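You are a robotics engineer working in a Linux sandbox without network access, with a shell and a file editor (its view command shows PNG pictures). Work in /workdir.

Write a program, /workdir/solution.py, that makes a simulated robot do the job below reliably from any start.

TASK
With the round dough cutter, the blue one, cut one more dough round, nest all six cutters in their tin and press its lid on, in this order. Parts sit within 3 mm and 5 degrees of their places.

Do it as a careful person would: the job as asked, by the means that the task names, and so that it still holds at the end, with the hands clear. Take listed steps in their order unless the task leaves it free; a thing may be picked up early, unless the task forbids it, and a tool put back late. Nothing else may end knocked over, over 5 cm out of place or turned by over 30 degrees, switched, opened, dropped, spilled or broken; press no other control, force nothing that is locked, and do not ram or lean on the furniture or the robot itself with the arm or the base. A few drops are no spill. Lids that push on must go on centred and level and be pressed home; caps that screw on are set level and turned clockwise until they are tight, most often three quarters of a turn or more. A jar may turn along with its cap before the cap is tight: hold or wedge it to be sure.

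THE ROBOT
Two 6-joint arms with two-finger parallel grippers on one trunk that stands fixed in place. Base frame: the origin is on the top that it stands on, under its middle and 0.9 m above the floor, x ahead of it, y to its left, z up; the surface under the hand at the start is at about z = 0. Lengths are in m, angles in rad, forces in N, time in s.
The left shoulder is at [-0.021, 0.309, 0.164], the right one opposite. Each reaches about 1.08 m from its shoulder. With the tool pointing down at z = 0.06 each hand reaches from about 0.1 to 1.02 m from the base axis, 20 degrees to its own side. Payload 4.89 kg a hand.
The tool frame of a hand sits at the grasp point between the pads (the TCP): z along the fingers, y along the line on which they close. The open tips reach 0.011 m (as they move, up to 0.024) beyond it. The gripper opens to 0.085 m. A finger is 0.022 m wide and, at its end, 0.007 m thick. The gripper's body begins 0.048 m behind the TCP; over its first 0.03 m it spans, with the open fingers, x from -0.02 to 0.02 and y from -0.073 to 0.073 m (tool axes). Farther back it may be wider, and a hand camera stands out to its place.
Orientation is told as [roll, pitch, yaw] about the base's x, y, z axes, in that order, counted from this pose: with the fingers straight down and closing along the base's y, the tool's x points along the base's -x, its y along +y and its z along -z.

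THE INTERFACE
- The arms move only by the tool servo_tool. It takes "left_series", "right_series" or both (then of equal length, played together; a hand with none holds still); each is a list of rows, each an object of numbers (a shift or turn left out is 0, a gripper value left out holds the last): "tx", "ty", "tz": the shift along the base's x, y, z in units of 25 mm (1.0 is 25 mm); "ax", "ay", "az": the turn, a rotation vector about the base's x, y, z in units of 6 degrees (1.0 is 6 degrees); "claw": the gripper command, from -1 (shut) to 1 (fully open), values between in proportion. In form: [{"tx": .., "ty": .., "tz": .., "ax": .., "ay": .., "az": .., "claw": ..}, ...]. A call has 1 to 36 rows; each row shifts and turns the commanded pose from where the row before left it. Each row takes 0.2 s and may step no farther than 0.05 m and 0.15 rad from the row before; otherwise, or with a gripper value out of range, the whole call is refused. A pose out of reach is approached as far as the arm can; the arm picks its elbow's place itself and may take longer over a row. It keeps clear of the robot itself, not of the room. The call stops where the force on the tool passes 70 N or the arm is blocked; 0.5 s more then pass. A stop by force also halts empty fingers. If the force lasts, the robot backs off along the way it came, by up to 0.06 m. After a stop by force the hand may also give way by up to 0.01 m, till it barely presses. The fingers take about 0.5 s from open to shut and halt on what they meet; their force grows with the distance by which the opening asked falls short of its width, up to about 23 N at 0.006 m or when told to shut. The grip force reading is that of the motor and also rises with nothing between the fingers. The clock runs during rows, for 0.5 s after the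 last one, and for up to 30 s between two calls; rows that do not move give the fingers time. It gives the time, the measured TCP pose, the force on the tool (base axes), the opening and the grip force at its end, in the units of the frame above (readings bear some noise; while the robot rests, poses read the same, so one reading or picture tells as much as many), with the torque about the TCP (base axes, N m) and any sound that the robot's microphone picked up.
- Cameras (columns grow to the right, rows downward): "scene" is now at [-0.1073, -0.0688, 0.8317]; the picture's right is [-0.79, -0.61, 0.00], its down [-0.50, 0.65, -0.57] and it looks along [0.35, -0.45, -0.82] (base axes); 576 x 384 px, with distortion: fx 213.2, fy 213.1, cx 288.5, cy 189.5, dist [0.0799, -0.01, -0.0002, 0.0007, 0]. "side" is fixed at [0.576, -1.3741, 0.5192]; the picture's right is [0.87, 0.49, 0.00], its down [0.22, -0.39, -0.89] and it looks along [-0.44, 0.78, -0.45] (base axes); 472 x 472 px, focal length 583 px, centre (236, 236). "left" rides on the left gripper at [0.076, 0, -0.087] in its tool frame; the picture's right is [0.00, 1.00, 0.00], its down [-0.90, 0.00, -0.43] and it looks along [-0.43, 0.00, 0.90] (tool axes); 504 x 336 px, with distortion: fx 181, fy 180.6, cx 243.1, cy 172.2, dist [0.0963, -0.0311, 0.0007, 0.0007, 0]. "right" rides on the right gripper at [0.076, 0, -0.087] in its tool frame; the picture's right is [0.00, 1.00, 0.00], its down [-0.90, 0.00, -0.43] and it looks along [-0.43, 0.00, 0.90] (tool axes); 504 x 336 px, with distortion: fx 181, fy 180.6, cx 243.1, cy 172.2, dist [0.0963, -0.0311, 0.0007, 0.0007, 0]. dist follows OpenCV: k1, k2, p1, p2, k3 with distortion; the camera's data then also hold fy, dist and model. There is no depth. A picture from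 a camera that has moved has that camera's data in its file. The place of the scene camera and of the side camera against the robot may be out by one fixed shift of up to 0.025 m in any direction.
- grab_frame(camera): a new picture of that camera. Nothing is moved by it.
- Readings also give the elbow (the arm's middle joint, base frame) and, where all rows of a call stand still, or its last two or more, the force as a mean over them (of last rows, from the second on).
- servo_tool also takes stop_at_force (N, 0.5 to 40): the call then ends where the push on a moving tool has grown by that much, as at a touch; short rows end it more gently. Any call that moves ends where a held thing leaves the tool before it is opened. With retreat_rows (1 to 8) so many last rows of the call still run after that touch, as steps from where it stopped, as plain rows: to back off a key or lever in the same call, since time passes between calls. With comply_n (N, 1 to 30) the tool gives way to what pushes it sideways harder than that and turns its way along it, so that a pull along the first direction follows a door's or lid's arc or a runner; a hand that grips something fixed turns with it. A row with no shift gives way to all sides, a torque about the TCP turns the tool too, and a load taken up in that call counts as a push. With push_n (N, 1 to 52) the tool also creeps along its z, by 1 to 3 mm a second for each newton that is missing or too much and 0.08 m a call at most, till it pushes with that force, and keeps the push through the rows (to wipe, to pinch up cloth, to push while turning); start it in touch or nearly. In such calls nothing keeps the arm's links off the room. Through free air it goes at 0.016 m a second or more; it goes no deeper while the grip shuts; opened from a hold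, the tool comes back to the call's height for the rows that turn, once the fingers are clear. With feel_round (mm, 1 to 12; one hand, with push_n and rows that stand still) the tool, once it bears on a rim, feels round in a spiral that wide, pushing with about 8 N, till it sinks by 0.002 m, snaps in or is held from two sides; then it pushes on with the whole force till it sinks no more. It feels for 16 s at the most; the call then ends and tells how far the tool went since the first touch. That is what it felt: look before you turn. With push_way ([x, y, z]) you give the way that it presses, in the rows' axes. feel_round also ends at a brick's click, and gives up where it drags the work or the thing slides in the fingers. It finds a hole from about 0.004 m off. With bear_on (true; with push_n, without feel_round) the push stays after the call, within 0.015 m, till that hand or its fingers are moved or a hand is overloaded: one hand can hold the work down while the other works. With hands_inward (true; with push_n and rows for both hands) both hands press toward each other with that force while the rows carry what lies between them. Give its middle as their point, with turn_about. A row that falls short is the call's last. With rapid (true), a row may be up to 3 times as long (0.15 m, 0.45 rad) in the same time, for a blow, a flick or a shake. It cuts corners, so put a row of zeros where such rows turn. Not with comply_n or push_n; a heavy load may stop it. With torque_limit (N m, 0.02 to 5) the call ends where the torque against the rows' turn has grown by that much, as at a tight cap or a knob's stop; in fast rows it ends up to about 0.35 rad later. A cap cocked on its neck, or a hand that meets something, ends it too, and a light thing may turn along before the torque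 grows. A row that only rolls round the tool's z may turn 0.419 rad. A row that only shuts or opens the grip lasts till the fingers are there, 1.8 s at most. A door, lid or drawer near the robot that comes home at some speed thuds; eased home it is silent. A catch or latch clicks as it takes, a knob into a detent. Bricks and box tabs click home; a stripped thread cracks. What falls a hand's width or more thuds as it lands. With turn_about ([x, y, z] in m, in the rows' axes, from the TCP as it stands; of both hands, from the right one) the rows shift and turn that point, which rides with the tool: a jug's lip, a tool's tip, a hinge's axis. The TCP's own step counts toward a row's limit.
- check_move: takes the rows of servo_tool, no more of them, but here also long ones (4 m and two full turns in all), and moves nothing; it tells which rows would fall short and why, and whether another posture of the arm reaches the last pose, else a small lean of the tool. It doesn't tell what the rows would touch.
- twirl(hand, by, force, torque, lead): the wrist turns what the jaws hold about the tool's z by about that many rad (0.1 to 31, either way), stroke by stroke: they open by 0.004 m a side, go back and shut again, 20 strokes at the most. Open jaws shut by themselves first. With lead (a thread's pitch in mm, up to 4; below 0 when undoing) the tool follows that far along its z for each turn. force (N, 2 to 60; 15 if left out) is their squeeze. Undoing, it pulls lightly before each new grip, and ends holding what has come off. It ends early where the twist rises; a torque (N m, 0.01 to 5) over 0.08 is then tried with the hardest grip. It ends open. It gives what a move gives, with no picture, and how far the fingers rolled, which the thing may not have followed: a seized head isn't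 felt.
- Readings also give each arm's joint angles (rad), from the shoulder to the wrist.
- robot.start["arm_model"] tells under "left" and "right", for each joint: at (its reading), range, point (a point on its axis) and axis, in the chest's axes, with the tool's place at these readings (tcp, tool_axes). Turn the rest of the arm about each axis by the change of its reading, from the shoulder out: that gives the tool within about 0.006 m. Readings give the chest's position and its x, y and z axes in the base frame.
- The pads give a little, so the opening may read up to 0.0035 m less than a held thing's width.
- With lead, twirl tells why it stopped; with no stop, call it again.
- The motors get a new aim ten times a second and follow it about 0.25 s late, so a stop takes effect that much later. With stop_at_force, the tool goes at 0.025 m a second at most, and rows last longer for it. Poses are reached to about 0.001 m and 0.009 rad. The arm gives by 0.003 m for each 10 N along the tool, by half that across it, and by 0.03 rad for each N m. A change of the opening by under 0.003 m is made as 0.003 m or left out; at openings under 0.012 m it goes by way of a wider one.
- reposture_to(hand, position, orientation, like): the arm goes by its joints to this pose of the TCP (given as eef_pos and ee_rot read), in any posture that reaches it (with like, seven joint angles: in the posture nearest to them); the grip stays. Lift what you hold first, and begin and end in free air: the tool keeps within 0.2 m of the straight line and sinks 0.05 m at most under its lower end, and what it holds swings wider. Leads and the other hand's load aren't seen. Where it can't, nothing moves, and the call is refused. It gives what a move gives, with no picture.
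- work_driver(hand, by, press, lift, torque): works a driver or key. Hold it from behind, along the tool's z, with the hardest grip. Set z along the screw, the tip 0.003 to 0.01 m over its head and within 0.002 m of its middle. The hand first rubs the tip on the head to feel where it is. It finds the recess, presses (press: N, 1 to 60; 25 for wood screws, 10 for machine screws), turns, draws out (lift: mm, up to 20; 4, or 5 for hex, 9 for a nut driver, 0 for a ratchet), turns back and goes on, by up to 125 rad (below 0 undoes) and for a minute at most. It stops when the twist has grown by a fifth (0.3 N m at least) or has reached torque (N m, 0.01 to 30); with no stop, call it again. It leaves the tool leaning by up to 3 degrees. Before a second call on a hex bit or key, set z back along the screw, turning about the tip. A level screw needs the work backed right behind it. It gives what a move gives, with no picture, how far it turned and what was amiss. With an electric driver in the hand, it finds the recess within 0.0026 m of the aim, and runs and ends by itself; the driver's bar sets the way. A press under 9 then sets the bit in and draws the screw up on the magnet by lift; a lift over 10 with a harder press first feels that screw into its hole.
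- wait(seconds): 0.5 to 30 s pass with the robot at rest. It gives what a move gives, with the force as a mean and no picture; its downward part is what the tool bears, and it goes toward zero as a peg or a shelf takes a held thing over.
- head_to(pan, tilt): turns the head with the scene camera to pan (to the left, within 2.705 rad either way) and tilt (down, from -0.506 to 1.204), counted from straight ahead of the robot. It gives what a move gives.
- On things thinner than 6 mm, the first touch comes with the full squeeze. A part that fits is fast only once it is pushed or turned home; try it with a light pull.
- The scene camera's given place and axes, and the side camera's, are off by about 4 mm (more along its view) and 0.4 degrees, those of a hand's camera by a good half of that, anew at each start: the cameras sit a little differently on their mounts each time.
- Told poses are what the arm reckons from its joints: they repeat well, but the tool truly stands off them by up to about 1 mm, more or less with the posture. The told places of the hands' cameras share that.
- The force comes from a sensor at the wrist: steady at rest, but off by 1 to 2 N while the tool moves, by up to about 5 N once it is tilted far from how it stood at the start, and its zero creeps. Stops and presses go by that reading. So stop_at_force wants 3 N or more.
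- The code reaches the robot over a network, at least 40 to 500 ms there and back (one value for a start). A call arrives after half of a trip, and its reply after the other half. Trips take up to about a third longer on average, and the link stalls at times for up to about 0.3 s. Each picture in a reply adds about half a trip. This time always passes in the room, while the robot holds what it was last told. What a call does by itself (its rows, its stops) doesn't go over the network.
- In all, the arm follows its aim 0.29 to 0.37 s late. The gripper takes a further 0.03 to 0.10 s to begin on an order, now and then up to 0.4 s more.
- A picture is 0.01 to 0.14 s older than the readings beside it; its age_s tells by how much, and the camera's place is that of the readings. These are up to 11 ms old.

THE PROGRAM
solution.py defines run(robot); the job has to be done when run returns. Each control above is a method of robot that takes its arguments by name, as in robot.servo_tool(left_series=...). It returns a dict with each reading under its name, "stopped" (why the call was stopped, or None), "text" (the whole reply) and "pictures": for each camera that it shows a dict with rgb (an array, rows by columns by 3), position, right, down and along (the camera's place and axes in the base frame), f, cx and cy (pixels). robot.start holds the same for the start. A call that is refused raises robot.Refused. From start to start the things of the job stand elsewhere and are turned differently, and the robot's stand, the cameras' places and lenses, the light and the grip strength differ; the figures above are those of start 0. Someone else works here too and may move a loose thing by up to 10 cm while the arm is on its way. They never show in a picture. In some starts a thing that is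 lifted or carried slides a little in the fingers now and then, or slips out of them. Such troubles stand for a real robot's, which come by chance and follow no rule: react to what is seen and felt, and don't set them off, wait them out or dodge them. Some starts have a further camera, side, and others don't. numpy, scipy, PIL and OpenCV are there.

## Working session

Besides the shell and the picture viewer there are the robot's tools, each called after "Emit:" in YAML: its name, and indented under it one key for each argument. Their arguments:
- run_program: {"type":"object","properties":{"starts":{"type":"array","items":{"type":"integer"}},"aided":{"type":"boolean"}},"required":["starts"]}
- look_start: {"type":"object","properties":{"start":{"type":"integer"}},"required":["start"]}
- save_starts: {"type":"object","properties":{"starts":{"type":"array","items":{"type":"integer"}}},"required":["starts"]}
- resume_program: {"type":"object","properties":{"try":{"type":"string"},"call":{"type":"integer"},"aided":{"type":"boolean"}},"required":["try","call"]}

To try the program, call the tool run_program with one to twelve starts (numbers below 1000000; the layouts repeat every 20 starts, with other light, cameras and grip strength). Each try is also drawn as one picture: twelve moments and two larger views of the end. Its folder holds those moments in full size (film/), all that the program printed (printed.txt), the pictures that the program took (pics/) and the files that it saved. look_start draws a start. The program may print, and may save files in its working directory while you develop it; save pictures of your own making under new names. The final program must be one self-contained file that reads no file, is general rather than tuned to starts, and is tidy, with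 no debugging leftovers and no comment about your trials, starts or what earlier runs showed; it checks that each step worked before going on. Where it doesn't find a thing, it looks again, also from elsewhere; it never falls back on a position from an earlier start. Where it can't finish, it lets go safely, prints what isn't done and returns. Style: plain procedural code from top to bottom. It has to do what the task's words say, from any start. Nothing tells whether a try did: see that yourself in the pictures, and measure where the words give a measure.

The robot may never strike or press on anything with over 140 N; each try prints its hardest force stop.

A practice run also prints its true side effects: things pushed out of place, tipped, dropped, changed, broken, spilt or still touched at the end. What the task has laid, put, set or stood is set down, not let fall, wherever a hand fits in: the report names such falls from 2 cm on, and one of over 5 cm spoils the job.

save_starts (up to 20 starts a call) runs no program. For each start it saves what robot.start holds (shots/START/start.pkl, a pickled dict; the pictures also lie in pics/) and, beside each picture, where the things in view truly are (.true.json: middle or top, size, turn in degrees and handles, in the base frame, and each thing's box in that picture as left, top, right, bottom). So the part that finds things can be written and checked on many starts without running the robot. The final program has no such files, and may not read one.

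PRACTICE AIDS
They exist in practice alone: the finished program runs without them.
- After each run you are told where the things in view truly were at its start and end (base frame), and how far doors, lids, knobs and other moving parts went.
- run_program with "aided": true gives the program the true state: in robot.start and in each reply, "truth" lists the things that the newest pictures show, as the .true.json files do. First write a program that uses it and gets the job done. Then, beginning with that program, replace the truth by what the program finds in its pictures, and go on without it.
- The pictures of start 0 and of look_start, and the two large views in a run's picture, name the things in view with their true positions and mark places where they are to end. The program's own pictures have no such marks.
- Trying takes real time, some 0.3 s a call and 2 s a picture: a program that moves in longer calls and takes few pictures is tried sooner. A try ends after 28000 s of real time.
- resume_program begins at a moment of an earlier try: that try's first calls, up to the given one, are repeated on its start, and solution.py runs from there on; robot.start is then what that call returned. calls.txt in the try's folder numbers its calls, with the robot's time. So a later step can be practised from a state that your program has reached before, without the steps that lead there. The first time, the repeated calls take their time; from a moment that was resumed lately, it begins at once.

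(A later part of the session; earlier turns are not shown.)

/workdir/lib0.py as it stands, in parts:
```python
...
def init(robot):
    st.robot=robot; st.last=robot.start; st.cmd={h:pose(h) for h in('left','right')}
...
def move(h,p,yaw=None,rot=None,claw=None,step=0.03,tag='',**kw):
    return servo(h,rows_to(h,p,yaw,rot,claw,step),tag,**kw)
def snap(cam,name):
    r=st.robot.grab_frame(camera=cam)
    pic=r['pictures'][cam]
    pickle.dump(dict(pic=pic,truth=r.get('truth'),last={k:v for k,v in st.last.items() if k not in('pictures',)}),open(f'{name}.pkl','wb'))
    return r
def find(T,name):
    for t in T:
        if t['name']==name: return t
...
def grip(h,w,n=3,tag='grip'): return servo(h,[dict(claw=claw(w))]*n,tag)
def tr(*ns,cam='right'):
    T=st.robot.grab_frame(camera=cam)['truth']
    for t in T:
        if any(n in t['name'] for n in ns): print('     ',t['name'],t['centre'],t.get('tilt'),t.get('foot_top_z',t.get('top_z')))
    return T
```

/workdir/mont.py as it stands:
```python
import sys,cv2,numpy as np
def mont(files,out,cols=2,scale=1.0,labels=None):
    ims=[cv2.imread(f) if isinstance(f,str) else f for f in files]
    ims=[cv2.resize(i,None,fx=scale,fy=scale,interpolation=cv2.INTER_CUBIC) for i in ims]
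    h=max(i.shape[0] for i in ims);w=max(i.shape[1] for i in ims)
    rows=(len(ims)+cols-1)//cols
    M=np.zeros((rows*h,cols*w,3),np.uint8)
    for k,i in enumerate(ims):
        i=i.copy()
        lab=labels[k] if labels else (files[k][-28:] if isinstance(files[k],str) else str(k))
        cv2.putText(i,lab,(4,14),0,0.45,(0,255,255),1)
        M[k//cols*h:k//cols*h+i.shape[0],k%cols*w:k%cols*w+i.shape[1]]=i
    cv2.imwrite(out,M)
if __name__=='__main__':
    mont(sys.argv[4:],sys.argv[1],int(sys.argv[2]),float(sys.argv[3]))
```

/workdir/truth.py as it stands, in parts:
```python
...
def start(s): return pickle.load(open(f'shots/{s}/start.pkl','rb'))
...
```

Emit:
run_program:
  starts: [0]
  aided: true

```text
start 0: the program ran to its end; ended at 25 s after 15 calls; force stops 0; side effects: none; picture: runs/010_start0/film.png
truly, at the start (base frame, m): round dough cutter middle [0.302, -0.232, 0.025], turned -83.0 degrees; dough sheet middle [0.389, -0.266, 0.004]; cutter tin middle [0.181, -0.687, 0.022], turned -93.0 degrees; giant dough cutter middle [0.03, -0.761, 0.017], turned 172.0 degrees; wide dough cutter middle [0.162, -0.815, 0.017], turned -90.0 degrees; large dough cutter middle [0.213, -0.921, 0.017], turned 175.0 degrees; small dough cutter middle [0.324, -0.638, 0.017], turned -102.0 degrees; tiny dough cutter middle [0.306, -0.715, 0.017], turned -78.0 degrees; cutter tin lid middle [0.059, -0.973, 0.019], turned 19.0 degrees; serving plate middle [0.45, -0.83, 0.01], turned -90.0 degrees; mug middle [0.51, -0.985, 0.048], turned -150.0 degrees; silicone baking mat middle [0.45, -0.25, 0.0], its own corners [[0.199, 0.1, 0.0], [0.198, -0.6, 0.0], [0.701, -0.6, 0.0], [0.702, 0.1, 0.0]], 99% lying open; rolling pin middle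 [0.43, 0.19, 0.028], turned 2.0 degrees; kitchen scale middle [0.32, -1.07, 0.009], turned -90.0 degrees; measuring jug middle [0.64, -0.815, 0.073], turned -120.0 degrees; kettle lid middle [0.715, -1.017, 0.215], turned to -0.0 degrees (shut 0.0, open 82.0)
truly, at the end (base frame, m): round dough cutter middle [0.302, -0.232, 0.025], turned -83.0 degrees; dough sheet middle [0.389, -0.266, 0.004]; cutter tin middle [0.181, -0.687, 0.022], turned -93.0 degrees; giant dough cutter middle [0.03, -0.761, 0.017], turned 172.0 degrees; wide dough cutter middle [0.162, -0.815, 0.017], turned -90.0 degrees; large dough cutter middle [0.213, -0.921, 0.017], turned 175.0 degrees; small dough cutter middle [0.324, -0.638, 0.017], turned -102.0 degrees; tiny dough cutter middle [0.306, -0.715, 0.017], turned -78.0 degrees; cutter tin lid middle [0.059, -0.973, 0.019], turned 19.0 degrees; silicone baking mat middle [0.45, -0.25, 0.0], its own corners [[0.199, 0.1, 0.0], [0.198, -0.6, 0.0], [0.701, -0.6, 0.0], [0.702, 0.1, 0.0]], 99% lying open; dough round middle [0.274, -0.304, 0.006]; dough round middle [0.284, -0.364, 0.005]; dough scrap middle [0.252, -0.345, 0.004]; artificial mandarin plant middle [0.568, -0.518, 0.119], turned -40.0 degrees
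truly, parts that move: kettle lid turns from 0 (shut) to 82 (open) degrees: -0 at the start, -0 to -0 on the way, -0 at the end; kitchen scale tare button slides from 0 (shut) to 2 (open) mm: -0 at the start, -0 to -0 on the way, -0 at the end; kettle switch turns from 0 (shut) to 14 (open) degrees: -0 at the start, -0 to -0 on the way, -0 at the end
 t 1.5 cmd [0.4, 0.02, 0.36] p [0.4003, 0.0199, 0.3595] r [-0.002, 0.0, 0.0] F [0.1, -0.1, -0.1] w 0.0851 g 0.1 
 t 5.4 cmd [0.4, -0.11, 0.4] p [0.3999, -0.1096, 0.3998] r [0.004, -1.134, -1.574] F [-0.9, 1.6, 1.9] w 0.0851 g 0.0 
 t 8.5 cmd [0.36, -0.55, 0.32] p [0.3599, -0.5493, 0.3198] r [-0.002, -0.001, -0.002] F [-0.3, -1.0, 0.7] w 0.0 g 17.7 
 t 11.6 cmd [0.4, -0.22, 0.24] p [0.3993, -0.2193, 0.2391] r [-0.002, 0.0, -0.002] F [0.5, -0.3, 0.0] w 0.0 g 18.8 
 t 13.8 cmd [0.4, -0.22, 0.24] p [0.3993, -0.2192, 0.2391] r [0.002, -0.004, 0.787] F [0.6, -0.7, 1.0] w 0.0 g 17.6 
 t 16.0 cmd [0.4, -0.22, 0.24] p [0.3994, -0.2191, 0.239] r [0.0, -0.004, 1.572] F [-0.3, -0.7, 0.9] w 0.0 g 18.6 
grip t 17.7 cmd [0.4, -0.22, 0.24] p [0.3994, -0.2191, 0.2389] r [0.0, -0.004, 1.572] F [-0.4, -0.4, 0.8] w 0.0605 g 0.1 
 t 21.3 cmd [0.4, -0.22, 0.24] p [0.3993, -0.2191, 0.2388] r [0.0, -0.002, 0.0] F [0.0, -0.4, 0.4] w 0.0605 g 0.0 
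 t 24.9 cmd [0.4, -0.22, 0.24] p [0.3995, -0.2191, 0.2391] r [-0.002, -0.002, -1.569] F [0.2, -0.6, 0.5] w 0.0605 g 0.0
```

```bash
cd /workdir; cat > gm.py <<'E'
# gripper box model (tool frame)
import numpy as np, math
from scipy.spatial.transform import Rotation as Rot
D=np.diag([-1.,1,-1])
def link(a,b,hx,ht):
    a=np.array(a);b=np.array(b);d=b-a;L=np.linalg.norm(d);u=d/L
    R=np.array([[1,0,0],[0,u[1],u[0]],[0,-u[0],u[1]]])
    m=(a+b)/2
    return (np.array([0,m[0],m[1]]),R,np.array([hx,ht,L/2+ht*0.7]))
def box(lo,hi):
    lo=np.array(lo);hi=np.array(hi);return((lo+hi)/2,np.eye(3),(hi-lo)/2)
def model(w):
    Z=0.1384
    y=w/2+0.0075; a=math.asin((y-0.0132)/0.0575); z=0.0609+0.0575*math.cos(a)-Z
    q=math.radians(40)-a
    drv=(0.0306+0.0315*math.cos(q)+0.0037*math.sin(q),0.0549+0.0315*math.sin(q)-0.0037*math.cos(q)-Z)
    B={}
    for s in(1,-1):
        B['pad%d'%s]=box([-0.011,min(s*w/2,s*(w/2+0.0075)),z+0.007],[0.011,max(s*w/2,s*(w/2+0.0075)),z+0.0445])
        B['fol%d'%s]=link((s*(y+0.001),z+0.022),(s*(y+0.016),z-0.0065),0.009,0.004)
        B['fol2%d'%s]=link((s*y,z),(s*(y+0.018),z-0.0065),0.0135,0.006)
        B['cou%d'%s]=link((s*(y+0.018),z-0.0065),(s*drv[0],drv[1]),0.009,0.006)
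        B['drv%d'%s]=link((s*0.0306,0.0549-Z),(s*drv[0],drv[1]),0.011,0.006)
        B['spr%d'%s]=link((s*0.0132,0.0609-Z),(s*y,z),0.0195,0.006)
    B['palm']=box([-0.03,-0.0425,-0.11],[0.03,0.0425,-0.068])
    B['body']=box([-0.037,-0.02,-0.25],[0.037,0.02,-0.095])
    B['body2']=box([-0.027,-0.037,-0.25],[0.027,0.037,-0.095])
    B['box']=box([-0.057,-0.017,-0.12],[-0.036,0.017,-0.08])
    B['cam']=box([0.065,-0.021,-0.122],[0.10,0.021,-0.082])
    return B
def corners(b):
    c,R,h=b
    return np.array([c+R@(h*np.array([i,j,k])) for i in(-1,1) for j in(-1,1) for k in(-1,1)])
EDG=[(i,j) for i in range(8) for j in range(i) if bin(i^j).count('1')==1]
E
cat > ov.py <<'E'
import pickle,cv2,numpy as np,sys
from gm import *
from mont import mont
def proj(pic,P):
    R=np.array([pic['right'],pic['down'],pic['along']]);X=(P-np.array(pic['position']))@R.T
    K=np.array([[pic['f'],0,pic['cx']],[0,pic.get('fy',pic['f']),pic['cy']],[0,0,1.]])
    return cv2.projectPoints(X,np.zeros(3),np.zeros(3),K,np.array(pic.get('dist',[0]*5),float))[0][:,0]
if __name__=='__main__':
  ims=[]
  for n in sys.argv[1:]:
    d=pickle.load(open(f'runs/010_start0/{n}.pkl','rb'));pic=d['pic'];L=d['last']
    im=pic['rgb'][:,:,::-1].copy();im=(255*(im/255.)**0.55).astype(np.uint8);s=4
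    im=cv2.resize(im,None,fx=s,fy=s,interpolation=cv2.INTER_CUBIC);raw=im.copy()
    R=Rot.from_euler('xyz',L['right_ee_rot']).as_matrix()@D;p=np.array(L['right_eef_pos'])
    for k,b in model(L['right_width']).items():
        u=(proj(pic,corners(b)@R.T+p)+.5)*s
        for i,j in EDG: cv2.line(im,tuple(u[i].astype(int)),tuple(u[j].astype(int)),(0,255,0) if k not in('box','cam') else (0,0,255),1)
    for I in(raw,im): ims.append(I[70*s:280*s,150*s:340*s][::-1,::-1].copy())
  mont(ims,'v/a.png',4,0.6,['']*len(ims))
E
python3 ov.py g0 g2 g1 g4
```

```text
(no output)
```

View /workdir/v/a.png

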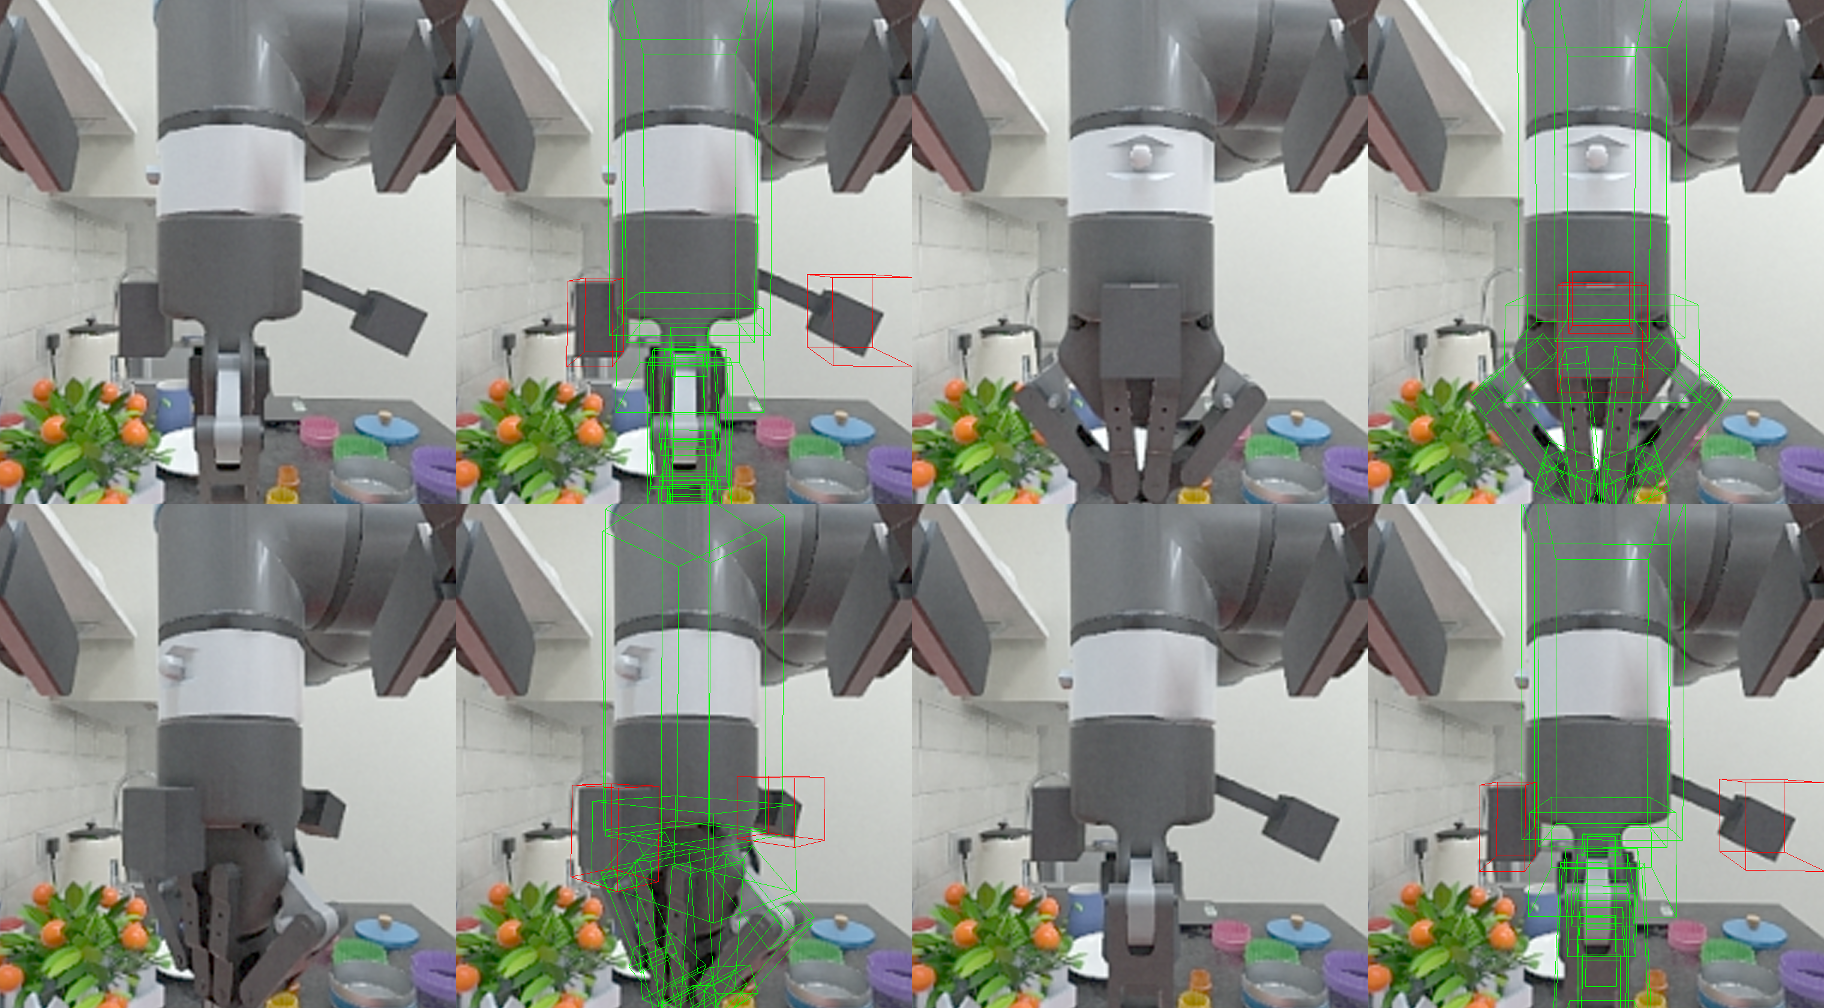

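```bash
cd /workdir; python3 - <<'E'
s=open('gm.py').read()
s=s.replace("box([-0.03,-0.0425,-0.11],[0.03,0.0425,-0.068])","box([-0.014,-0.04,-0.11],[0.014,0.04,-0.068])")
s=s.replace("box([-0.057,-0.017,-0.12],[-0.036,0.017,-0.08])","box([-0.055,-0.016,-0.119],[-0.035,0.016,-0.082])")
s=s.replace("box([0.065,-0.021,-0.122],[0.10,0.021,-0.082])","(np.array([0.0815,0,-0.0985]),Rot.from_euler('y',-25.4,degrees=True).as_matrix(),np.array([0.013,0.013,0.013]))")
s=s.replace("""    B['body']=box([-0.037,-0.02,-0.25],[0.037,0.02,-0.095])
    B['body2']=box([-0.027,-0.037,-0.25],[0.027,0.037,-0.095])
""","""    for k in range(4): B['body%d'%k]=(np.array([0,0,-0.19]),Rot.from_euler('z',45*k,degrees=True).as_matrix(),np.array([0.0375,0.0155,0.093]))
""")
s+='''
def pts(B,step=0.005):
    P=[]
    for b in B.values():
        c=corners(b)
        for i,j in EDG:
            n=max(2,int(np.linalg.norm(c[i]-c[j])/step)+1);P.append(np.linspace(c[i],c[j],n))
    return np.vstack(P)
def sdf(B,P):
    d=np.full(len(P),9.);who=None;best=9
    for k,(c,R,h) in B.items():
        q=np.abs((P-c)@R)-h
        e=np.linalg.norm(np.maximum(q,0),axis=1)+np.minimum(q.max(1),0)
        if e.min()<best: best=e.min();who=k
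    return best,who
'''
open('gm.py','w').write(s)
E
cat > srch.py <<'E'
from gm import *
import itertools
rad=math.radians
H=model(0.06);PH=pts(H,0.007)
def ev(th,foot,w,phi,az,spin,off,tipz=0.011,camtop=False,gz=0.033):
    Rh=(Rot.from_euler('x',-rad(th))*Rot.from_euler('z',rad(90 if camtop else -90))).as_matrix()@D; ph=np.array([0,0,foot+gz])
    Pm,PP=PM[w]
    Rp=(Rot.from_rotvec(rad(phi)*np.array([math.cos(rad(az)),math.sin(rad(az)),0]))*Rot.from_euler('z',rad(90+spin))).as_matrix()@D
    c,_,h=Pm['pad1'];tip=np.array([0,c[1] if w>0.04 else 0,c[2]+h[2]])
    pp=np.array([off[0],off[1],0])-Rp@tip
    W=PP@Rp.T+pp; near=np.hypot(W[:,0],W[:,1])<0.035
    dz=tipz-W[near,2].min();pp[2]+=dz;W[:,2]+=dz
    m=(W[:,2]<foot+0.036)
    r=np.hypot(W[m,0],W[m,1]);wall=np.abs(r-0.029).min()-0.001
    a,who=sdf(H,(W-ph)@Rh); b,who2=sdf(Pm,(PH@Rh.T+ph-pp)@Rp)
    return round(min(a,b)*1e3,1),round(wall*1e3,1),round(W[:,2].min()*1e3,1),who,who2
PM={w:(model(w),pts(model(w),0.007)) for w in(0,0.085,0.06)}
if __name__=='__main__':
  print('ref',ev(45,0.0,0,8,0,0,(0,0.001),tipz=0.018))
  res=[]
  for phi,az,spin,oy in itertools.product((10,15,20,25),(0,20,40),(-60,-45,-30,0,30,45,60),(0,0.005,0.01)):
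    o=(-math.sin(rad(az))*oy,math.cos(rad(az))*oy)
    res.append((ev(45,0.014,0,phi,az,spin,o),phi,az,spin,oy))
  for phi in (10,15,20,25):
    for r in sorted([r for r in res if r[0][1]>3 and r[1]==phi],key=lambda r:-r[0][0])[:5]: print(r)
  print('open')
  res=[]
  for w,phi,spin,oy in itertools.product((0.06,0.085),(0,10,20),range(0,360,30),(0,-0.005,-0.01)):
   for az in ((0,) if phi==0 else (-60,-30,0,30,60)):
    res.append((ev(45,0.014,w,phi,az,spin,(0,oy)),w,phi,az,spin,oy))
  for phi in (0,10,20):
    for r in sorted([r for r in res if r[0][1]>3 and r[0][2]>10.5 and r[2]==phi],key=lambda r:-r[0][0])[:5]: print(r)
  print('camtop')
  for th in(55,60,65,70):
    for phi in (10,15,20):
      print(th,phi,[ev(th,0.014,0,phi,0,sp,(0,0.004),camtop=True)[:2] for sp in (0,30,45,60)])
E
time python3 srch.py
```

```text
ref (np.float64(-6.5), np.float64(13.9), np.float64(18.0), 'box', 'box')
((np.float64(-3.9), np.float64(3.2), np.float64(11.0), 'pad1', 'box'), 10, 0, 0, 0.005)
((np.float64(-4.8), np.float64(3.4), np.float64(11.0), 'spr-1', 'drv1'), 10, 20, -60, 0.005)
((np.float64(-5.1), np.float64(3.2), np.float64(11.0), 'spr-1', 'body3'), 10, 40, -30, 0.005)
((np.float64(-5.4), np.float64(3.1), np.float64(11.0), 'spr-1', 'drv1'), 10, 0, -60, 0.005)
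((np.float64(-5.4), np.float64(3.1), np.float64(11.0), 'spr1', 'drv-1'), 10, 0, 60, 0.005)
((np.float64(-4.4), np.float64(4.6), np.float64(11.0), 'spr1', 'box'), 15, 20, 45, 0.01)
((np.float64(-4.6), np.float64(5.0), np.float64(11.0), 'spr1', 'cou-1'), 15, 20, 60, 0.01)
((np.float64(-6.2), np.float64(4.6), np.float64(11.0), 'palm', 'drv-1'), 15, 40, 60, 0.01)
((np.float64(-7.2), np.float64(4.8), np.float64(11.0), 'spr1', 'box'), 15, 40, 45, 0.01)
((np.float64(-7.4), np.float64(4.9), np.float64(11.0), 'pad1', 'box'), 15, 0, 0, 0.01)
open
((np.float64(10.5), np.float64(8.2), np.float64(11.0), 'pad1', 'spr1'), 0.085, 0, 0, 270, -0.005)
((np.float64(10.5), np.float64(6.9), np.float64(11.0), 'pad1', 'spr1'), 0.085, 0, 0, 270, -0.01)
((np.float64(8.0), np.float64(8.3), np.float64(11.0), 'spr1', 'cou1'), 0.085, 0, 0, 270, 0)
((np.float64(7.3), np.float64(6.1), np.float64(11.0), 'spr1', 'drv1'), 0.06, 0, 0, 270, -0.01)
((np.float64(4.4), np.float64(7.9), np.float64(11.0), 'spr1', 'drv1'), 0.06, 0, 0, 270, -0.005)
camtop
55 10 [(np.float64(-6.8), np.float64(2.3)), (np.float64(-5.7), np.float64(2.0)), (np.float64(-5.0), np.float64(2.0)), (np.float64(-5.5), np.float64(2.2))]
55 15 [(np.float64(-2.8), np.float64(-0.3)), (np.float64(-2.0), np.float64(-0.9)), (np.float64(-2.2), np.float64(-0.9)), (np.float64(-1.5), np.float64(-0.6))]
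55 20 [(np.float64(1.8), np.float64(-0.3)), (np.float64(1.9), np.float64(-0.6)), (np.float64(1.7), np.float64(-0.3)), (np.float64(2.6), np.float64(-0.8))]
60 10 [(np.float64(-3.9), np.float64(2.3)), (np.float64(-3.9), np.float64(2.0)), (np.float64(-4.3), np.float64(2.0)), (np.float64(-3.7), np.float64(2.2))]
60 15 [(np.float64(-0.2), np.float64(-0.3)), (np.float64(-0.1), np.float64(-0.9)), (np.float64(-0.1), np.float64(-0.9)), (np.float64(0.0), np.float64(-0.6))]
60 20 [(np.float64(2.5), np.float64(-0.3)), (np.float64(2.6), np.float64(-0.6)), (np.float64(3.2), np.float64(-0.3)), (np.float64(3.2), np.float64(-0.8))]
65 10 [(np.float64(-1.5), np.float64(2.3)), (np.float64(-2.0), np.float64(2.0)), (np.float64(-2.3), np.float64(2.0)), (np.float64(-0.6), np.float64(2.2))]
65 15 [(np.float64(0.4), np.float64(-0.3)), (np.float64(1.4), np.float64(-0.9)), (np.float64(1.2), np.float64(-0.9)), (np.float64(2.6), np.float64(-0.6))]
65 20 [(np.float64(2.7), np.float64(-0.3)), (np.float64(2.7), np.float64(-0.6)), (np.float64(3.2), np.float64(-0.3)), (np.float64(4.1), np.float64(-0.8))]
70 10 [(np.float64(-0.7), np.float64(2.3)), (np.float64(0.0), np.float64(2.0)), (np.float64(-0.3), np.float64(2.0)), (np.float64(0.4), np.float64(2.2))]
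70 15 [(np.float64(1.6), np.float64(-0.3)), (np.float64(1.7), np.float64(-0.9)), (np.float64(2.2), np.float64(-0.9)), (np.float64(3.0), np.float64(-0.6))]
70 20 [(np.float64(2.7), np.float64(-0.3)), (np.float64(2.6), np.float64(-0.6)), (np.float64(3.5), np.float64(-0.3)), (np.float64(5.1), np.float64(-0.8))]
real	0m4.601s
user	0m4.751s
sys	0m0.036s
```

```bash
cd /workdir; python3 - <<'E'
from srch import *
for th in (40,45,50,55):
  for foot in (0.0,0.014,0.02,0.025):
    print(th,foot,[tuple(float(v) if not isinstance(v,str) else v for v in ev(th,foot,0.085,0,0,270,(0,oy))) for oy in (0,-0.005,-0.01)])
print('spin')
for sp in (240,255,270,285,300):
    print(sp,[tuple(float(v) if not isinstance(v,str) else v for v in ev(50,0.018,0.085,0,0,sp,(0,oy))) for oy in (0,-0.005,-0.01)])
E
```

```text
40 0.0 [(4.6, 14.2, 11.0, 'spr-1', 'cou1'), (7.2, 13.9, 11.0, 'spr-1', 'cou1'), (9.9, 10.4, 11.0, 'spr-1', 'cou1')]
40 0.014 [(4.8, 8.3, 11.0, 'spr-1', 'drv1'), (7.9, 8.2, 11.0, 'spr-1', 'cou1'), (10.5, 6.9, 11.0, 'pad1', 'spr1')]
40 0.02 [(5.2, 4.6, 11.0, 'spr-1', 'drv1'), (8.0, 7.0, 11.0, 'spr-1', 'drv1'), (10.5, 4.6, 11.0, 'pad1', 'spr1')]
40 0.025 [(5.5, -0.4, 11.0, 'spr-1', 'drv1'), (8.2, 1.6, 11.0, 'spr-1', 'drv1'), (10.5, 1.8, 11.0, 'pad1', 'spr1')]
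45 0.0 [(7.1, 14.2, 11.0, 'spr1', 'cou1'), (9.7, 13.9, 11.0, 'spr1', 'cou1'), (11.5, 10.4, 11.0, 'pad-1', 'spr1')]
45 0.014 [(8.0, 8.3, 11.0, 'spr1', 'cou1'), (10.5, 8.2, 11.0, 'pad1', 'spr1'), (10.5, 6.9, 11.0, 'pad1', 'spr1')]
45 0.02 [(7.6, 4.6, 11.0, 'spr1', 'drv1'), (10.3, 7.0, 11.0, 'spr1', 'drv1'), (10.5, 4.6, 11.0, 'pad1', 'spr1')]
45 0.025 [(7.9, -0.4, 11.0, 'spr1', 'drv1'), (10.5, 1.6, 11.0, 'pad1', 'spr1'), (10.5, 1.8, 11.0, 'pad1', 'spr1')]
50 0.0 [(9.0, 14.2, 11.0, 'spr1', 'cou1'), (10.6, 13.9, 11.0, 'spr1', 'spr1'), (12.1, 10.4, 11.0, 'pad-1', 'spr1')]
50 0.014 [(10.1, 8.3, 11.0, 'spr1', 'cou1'), (10.5, 8.2, 11.0, 'pad1', 'spr1'), (10.5, 6.9, 11.0, 'pad1', 'spr1')]
50 0.02 [(10.2, 4.6, 11.0, 'spr-1', 'drv1'), (10.5, 7.0, 11.0, 'pad1', 'spr1'), (10.5, 4.6, 11.0, 'pad1', 'spr1')]
50 0.025 [(9.9, -0.4, 11.0, 'spr1', 'drv1'), (10.5, 1.6, 11.0, 'pad1', 'spr1'), (10.5, 1.8, 11.0, 'pad1', 'spr1')]
55 0.0 [(9.5, 14.2, 11.0, 'spr1', 'fol21'), (11.1, 13.9, 11.0, 'pad-1', 'spr1'), (12.3, 10.4, 11.0, 'pad-1', 'spr1')]
55 0.014 [(10.5, 8.3, 11.0, 'pad1', 'spr1'), (10.5, 8.2, 11.0, 'pad1', 'spr1'), (10.5, 6.9, 11.0, 'pad1', 'spr1')]
55 0.02 [(10.5, 4.6, 11.0, 'pad1', 'spr1'), (10.5, 7.0, 11.0, 'pad1', 'spr1'), (10.5, 4.6, 11.0, 'pad1', 'spr1')]
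55 0.025 [(10.5, -0.4, 11.0, 'pad1', 'spr1'), (10.5, 1.6, 11.0, 'pad1', 'spr1'), (10.5, 1.8, 11.0, 'pad1', 'spr1')]
spin
240 [(4.4, 8.3, 11.0, 'pad1', 'cou1'), (4.4, 5.9, 11.0, 'pad1', 'fol21'), (4.4, 2.6, 11.0, 'pad1', 'fol21')]
255 [(6.9, 8.3, 11.0, 'spr1', 'cou1'), (8.3, 7.0, 11.0, 'pad1', 'spr1'), (8.3, 4.6, 11.0, 'pad1', 'spr1')]
270 [(10.3, 8.3, 11.0, 'spr1', 'cou1'), (10.5, 8.2, 11.0, 'pad1', 'spr1'), (10.5, 6.9, 11.0, 'pad1', 'spr1')]
285 [(6.9, 8.3, 11.0, 'spr-1', 'cou1'), (8.3, 7.0, 11.0, 'pad-1', 'spr1'), (8.3, 4.6, 11.0, 'pad-1', 'spr1')]
300 [(4.4, 8.3, 11.0, 'pad-1', 'cou1'), (4.4, 5.9, 11.0, 'pad-1', 'fol21'), (4.4, 2.6, 11.0, 'pad-1', 'fol21')]
```

```bash
cd /workdir; python3 - <<'E'
import pickle,cv2,numpy as np
from mont import mont
ims=[];ns=['a0','b0b','b2b','b3b','b4a','b4b']
for n in ns:
    d=pickle.load(open(f'runs/003_start0/{n}.pkl','rb'));ims.append(d['pic']['rgb'][:,:,::-1].copy())
mont(ims,'v/a.png',2,1.8,ns)
E
```

```text
(no output)
```

View /workdir/v/a.png

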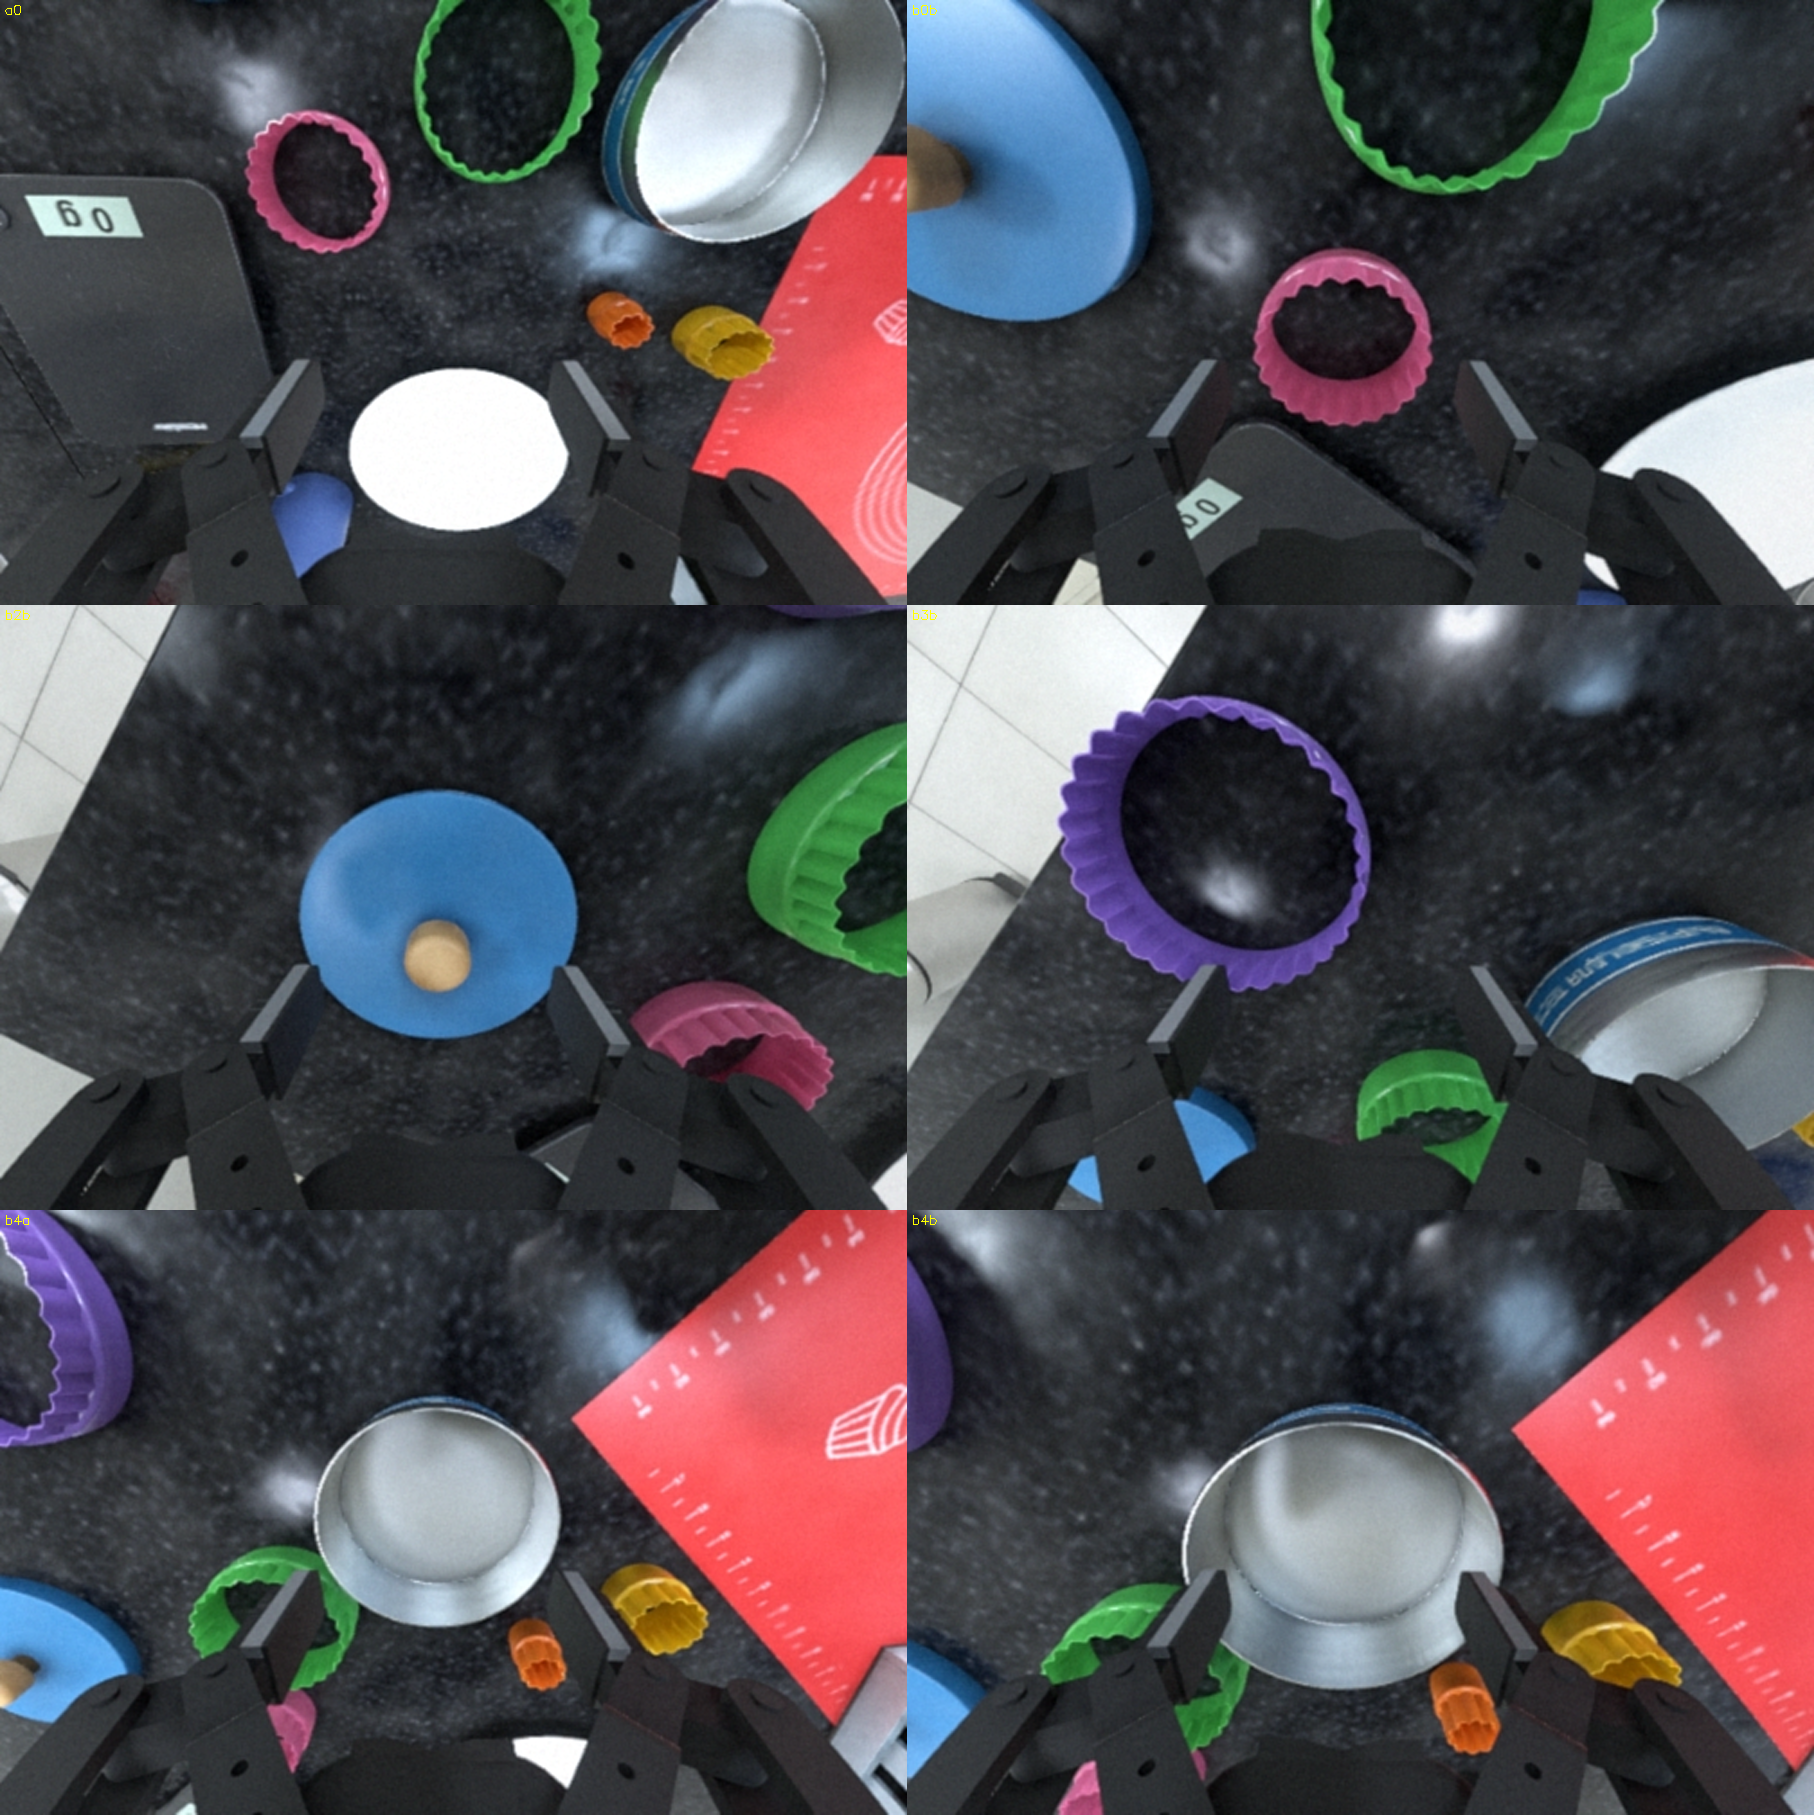

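```bash
cd /workdir; python3 - <<'E'
from srch import *
for th in (45,50):
  for tz in (0.042,0.038,0.03,0.02,0.01,0.0,-0.005):
    print(th,tz,[tuple(float(v) if not isinstance(v,str) else v for v in ev(th,0.0,0.085,0,0,270,(0,oy),tipz=tz))[:5:1] if tz<0.036 else None for oy in (-0.005,-0.01,-0.015)] if tz<0.036 else '')
H=model(0.06);PH=pts(H,0.004);Pm=model(0.085);PP=pts(Pm,0.004)
for th in (45,48,50):
 for tz in (0.045,0.04,0.03,0.02):
  o=[]
  for oy in (-0.005,-0.01,-0.015,-0.03):
    Rh=(Rot.from_euler('x',-rad(th))*Rot.from_euler('z',rad(-90))).as_matrix()@D; ph=np.array([0,0,0.033]);Rp=D;pp=np.array([0,oy-0.0462,tz+0.011])
    a,w1=sdf(H,(PP@Rp.T+pp-ph)@Rh);b,w2=sdf(Pm,(PH@Rh.T+ph-pp)@Rp);o.append((round(float(min(a,b))*1e3,1),w1,w2))
  print(th,tz,o)
E
```

```text
45 0.042 
45 0.038 
45 0.03 [(2.4, 13.9, 30.0, 'box', 'cou1'), (7.3, 10.4, 30.0, 'box', 'cou1'), (9.9, 6.3, 30.0, 'spr1', 'fol21')]
45 0.02 [(6.7, 13.9, 20.0, 'box', 'drv1'), (9.3, 10.4, 20.0, 'spr1', 'fol21'), (11.6, 6.3, 20.0, 'spr-1', 'fol21')]
45 0.01 [(9.7, 13.9, 10.0, 'spr1', 'cou1'), (11.2, 10.4, 10.0, 'pad-1', 'spr1'), (12.9, 6.3, 10.0, 'pad-1', 'spr1')]
45 0.0 [(10.3, 13.9, 0.0, 'spr1', 'cou1'), (10.5, 10.4, 0.0, 'pad1', 'spr1'), (10.5, 6.3, 0.0, 'pad1', 'spr1')]
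45 -0.005 [(10.5, 8.2, -5.0, 'pad1', 'spr1'), (10.5, 6.9, -5.0, 'pad1', 'spr1'), (10.5, 4.5, -5.0, 'pad1', 'spr1')]
50 0.042 
50 0.038 
50 0.03 [(7.2, 13.9, 30.0, 'spr1', 'fol21'), (9.2, 10.4, 30.0, 'spr1', 'fol21'), (12.0, 6.3, 30.0, 'spr-1', 'fol21')]
50 0.02 [(8.6, 13.9, 20.0, 'spr1', 'fol21'), (11.2, 10.4, 20.0, 'spr1', 'fol21'), (12.8, 6.3, 20.0, 'spr1', 'fol21')]
50 0.01 [(10.7, 13.9, 10.0, 'pad-1', 'spr1'), (11.7, 10.4, 10.0, 'pad-1', 'spr1'), (13.5, 6.3, 10.0, 'pad-1', 'spr1')]
50 0.0 [(10.5, 13.9, 0.0, 'pad1', 'spr1'), (10.5, 10.4, 0.0, 'pad1', 'spr1'), (10.5, 6.3, 0.0, 'pad1', 'spr1')]
50 -0.005 [(10.5, 8.2, -5.0, 'pad1', 'spr1'), (10.5, 6.9, -5.0, 'pad1', 'spr1'), (10.5, 4.5, -5.0, 'pad1', 'spr1')]
45 0.045 [(0.5, 'box', 'cou1'), (5.4, 'box', 'cou1'), (10.4, 'box', 'cou1'), (24.8, 'pad-1', 'pad1')]
45 0.04 [(1.1, 'box', 'cou1'), (6.1, 'box', 'cou1'), (11.0, 'box', 'cou1'), (22.7, 'pad-1', 'pad1')]
45 0.03 [(2.3, 'box', 'cou1'), (7.3, 'box', 'cou1'), (9.9, 'spr-1', 'fol21'), (19.1, 'spr-1', 'fol21')]
45 0.02 [(6.8, 'box', 'drv1'), (9.3, 'spr-1', 'fol21'), (11.4, 'spr-1', 'fol21'), (18.1, 'spr-1', 'fol21')]
48 0.045 [(5.3, 'box', 'cou1'), (10.3, 'box', 'cou1'), (15.3, 'box', 'cou1'), (24.4, 'pad-1', 'pad1')]
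48 0.04 [(6.0, 'box', 'cou1'), (10.2, 'spr-1', 'fol21'), (13.9, 'spr-1', 'fol21'), (22.3, 'pad-1', 'pad1')]
48 0.03 [(6.5, 'spr-1', 'fol21'), (8.6, 'spr1', 'fol21'), (11.0, 'spr-1', 'fol21'), (19.6, 'pad-1', 'pad1')]
48 0.02 [(8.0, 'spr1', 'fol21'), (10.2, 'spr-1', 'fol21'), (12.3, 'spr1', 'fol21'), (19.0, 'spr-1', 'fol21')]
50 0.045 [(8.5, 'box', 'cou1'), (13.5, 'box', 'cou1'), (18.3, 'spr-1', 'fol21'), (24.1, 'pad-1', 'pad1')]
50 0.04 [(8.3, 'spr-1', 'fol21'), (11.9, 'spr-1', 'fol21'), (15.4, 'spr-1', 'fol21'), (22.0, 'pad-1', 'pad1')]
50 0.03 [(7.1, 'spr-1', 'fol21'), (9.2, 'spr-1', 'fol21'), (11.9, 'spr-1', 'fol21'), (19.5, 'pad-1', 'pad1')]
50 0.02 [(8.6, 'spr-1', 'fol21'), (10.7, 'spr-1', 'fol21'), (12.8, 'spr-1', 'fol21'), (19.5, 'pad-1', 'pad1')]
```

```bash
cd /workdir; cat lib0.py > solution.py; cat >> solution.py <<'E'
def lean(az,th):
    d=math.radians
    return Rot.from_euler('z',d(az-90))*Rot.from_euler('x',d(-th))*Rot.from_euler('z',d(-90))
def run(robot):
    init(robot)
    T=robot.start['truth']
    c=np.array(find(T,'round dough cutter')['centre']);foot=c[2]-0.017
    dz=np.array(find(T,'dough sheet')['centre'])
    spot=dz[:2]+[-0.004,0.04]
    R=lean(90,50)
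    move('left',(c[0],c[1]+0.03,0.12),rot=R,claw=1)
    snap('left','l0')
    move('left',(c[0],c[1],0.09))
    snap('left','l1')
    move('left',(c[0],c[1],foot+0.033))
    grip('left',0,1)
    snap('left','l2')
    move('left',(c[0],c[1],0.055))
    move('left',(*spot,0.055))
    move('left',(*spot,0.047))
    tr('round dough cutter','dough sheet',cam='left')
    move('right',(0.34,-0.5,0.28),yaw=0)
    move('right',(spot[0],spot[1]-0.11,0.10))
    snap('right','r0')
    move('right',(spot[0],spot[1]-0.10,0.066))
    move('right',(spot[0],spot[1]-0.054,0.066),stop_at_force=4)
    snap('right','r1')
    move('right',(spot[0],spot[1]-0.054,0.0215),stop_at_force=4)
    snap('right','r2');snap('left','l3')
    tr('round dough cutter','dough sheet')
    move('left',(*spot,0.030),tag='press')
    tr('round dough cutter','dough sheet')
    move('left',(*spot,0.052),step=0.008,tag='lift')
    tr('round dough cutter','dough sheet')
    snap('right','r3');snap('left','l4')
    move('right',(spot[0],spot[1]-0.054,0.071),step=0.02)
    move('right',(spot[0],spot[1]-0.12,0.08))
    move('left',(spot[0],spot[1]+0.12,0.06))
    snap('right','r4');snap('left','l5')
    tr('dough')
E
```

```text
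(no output)
```

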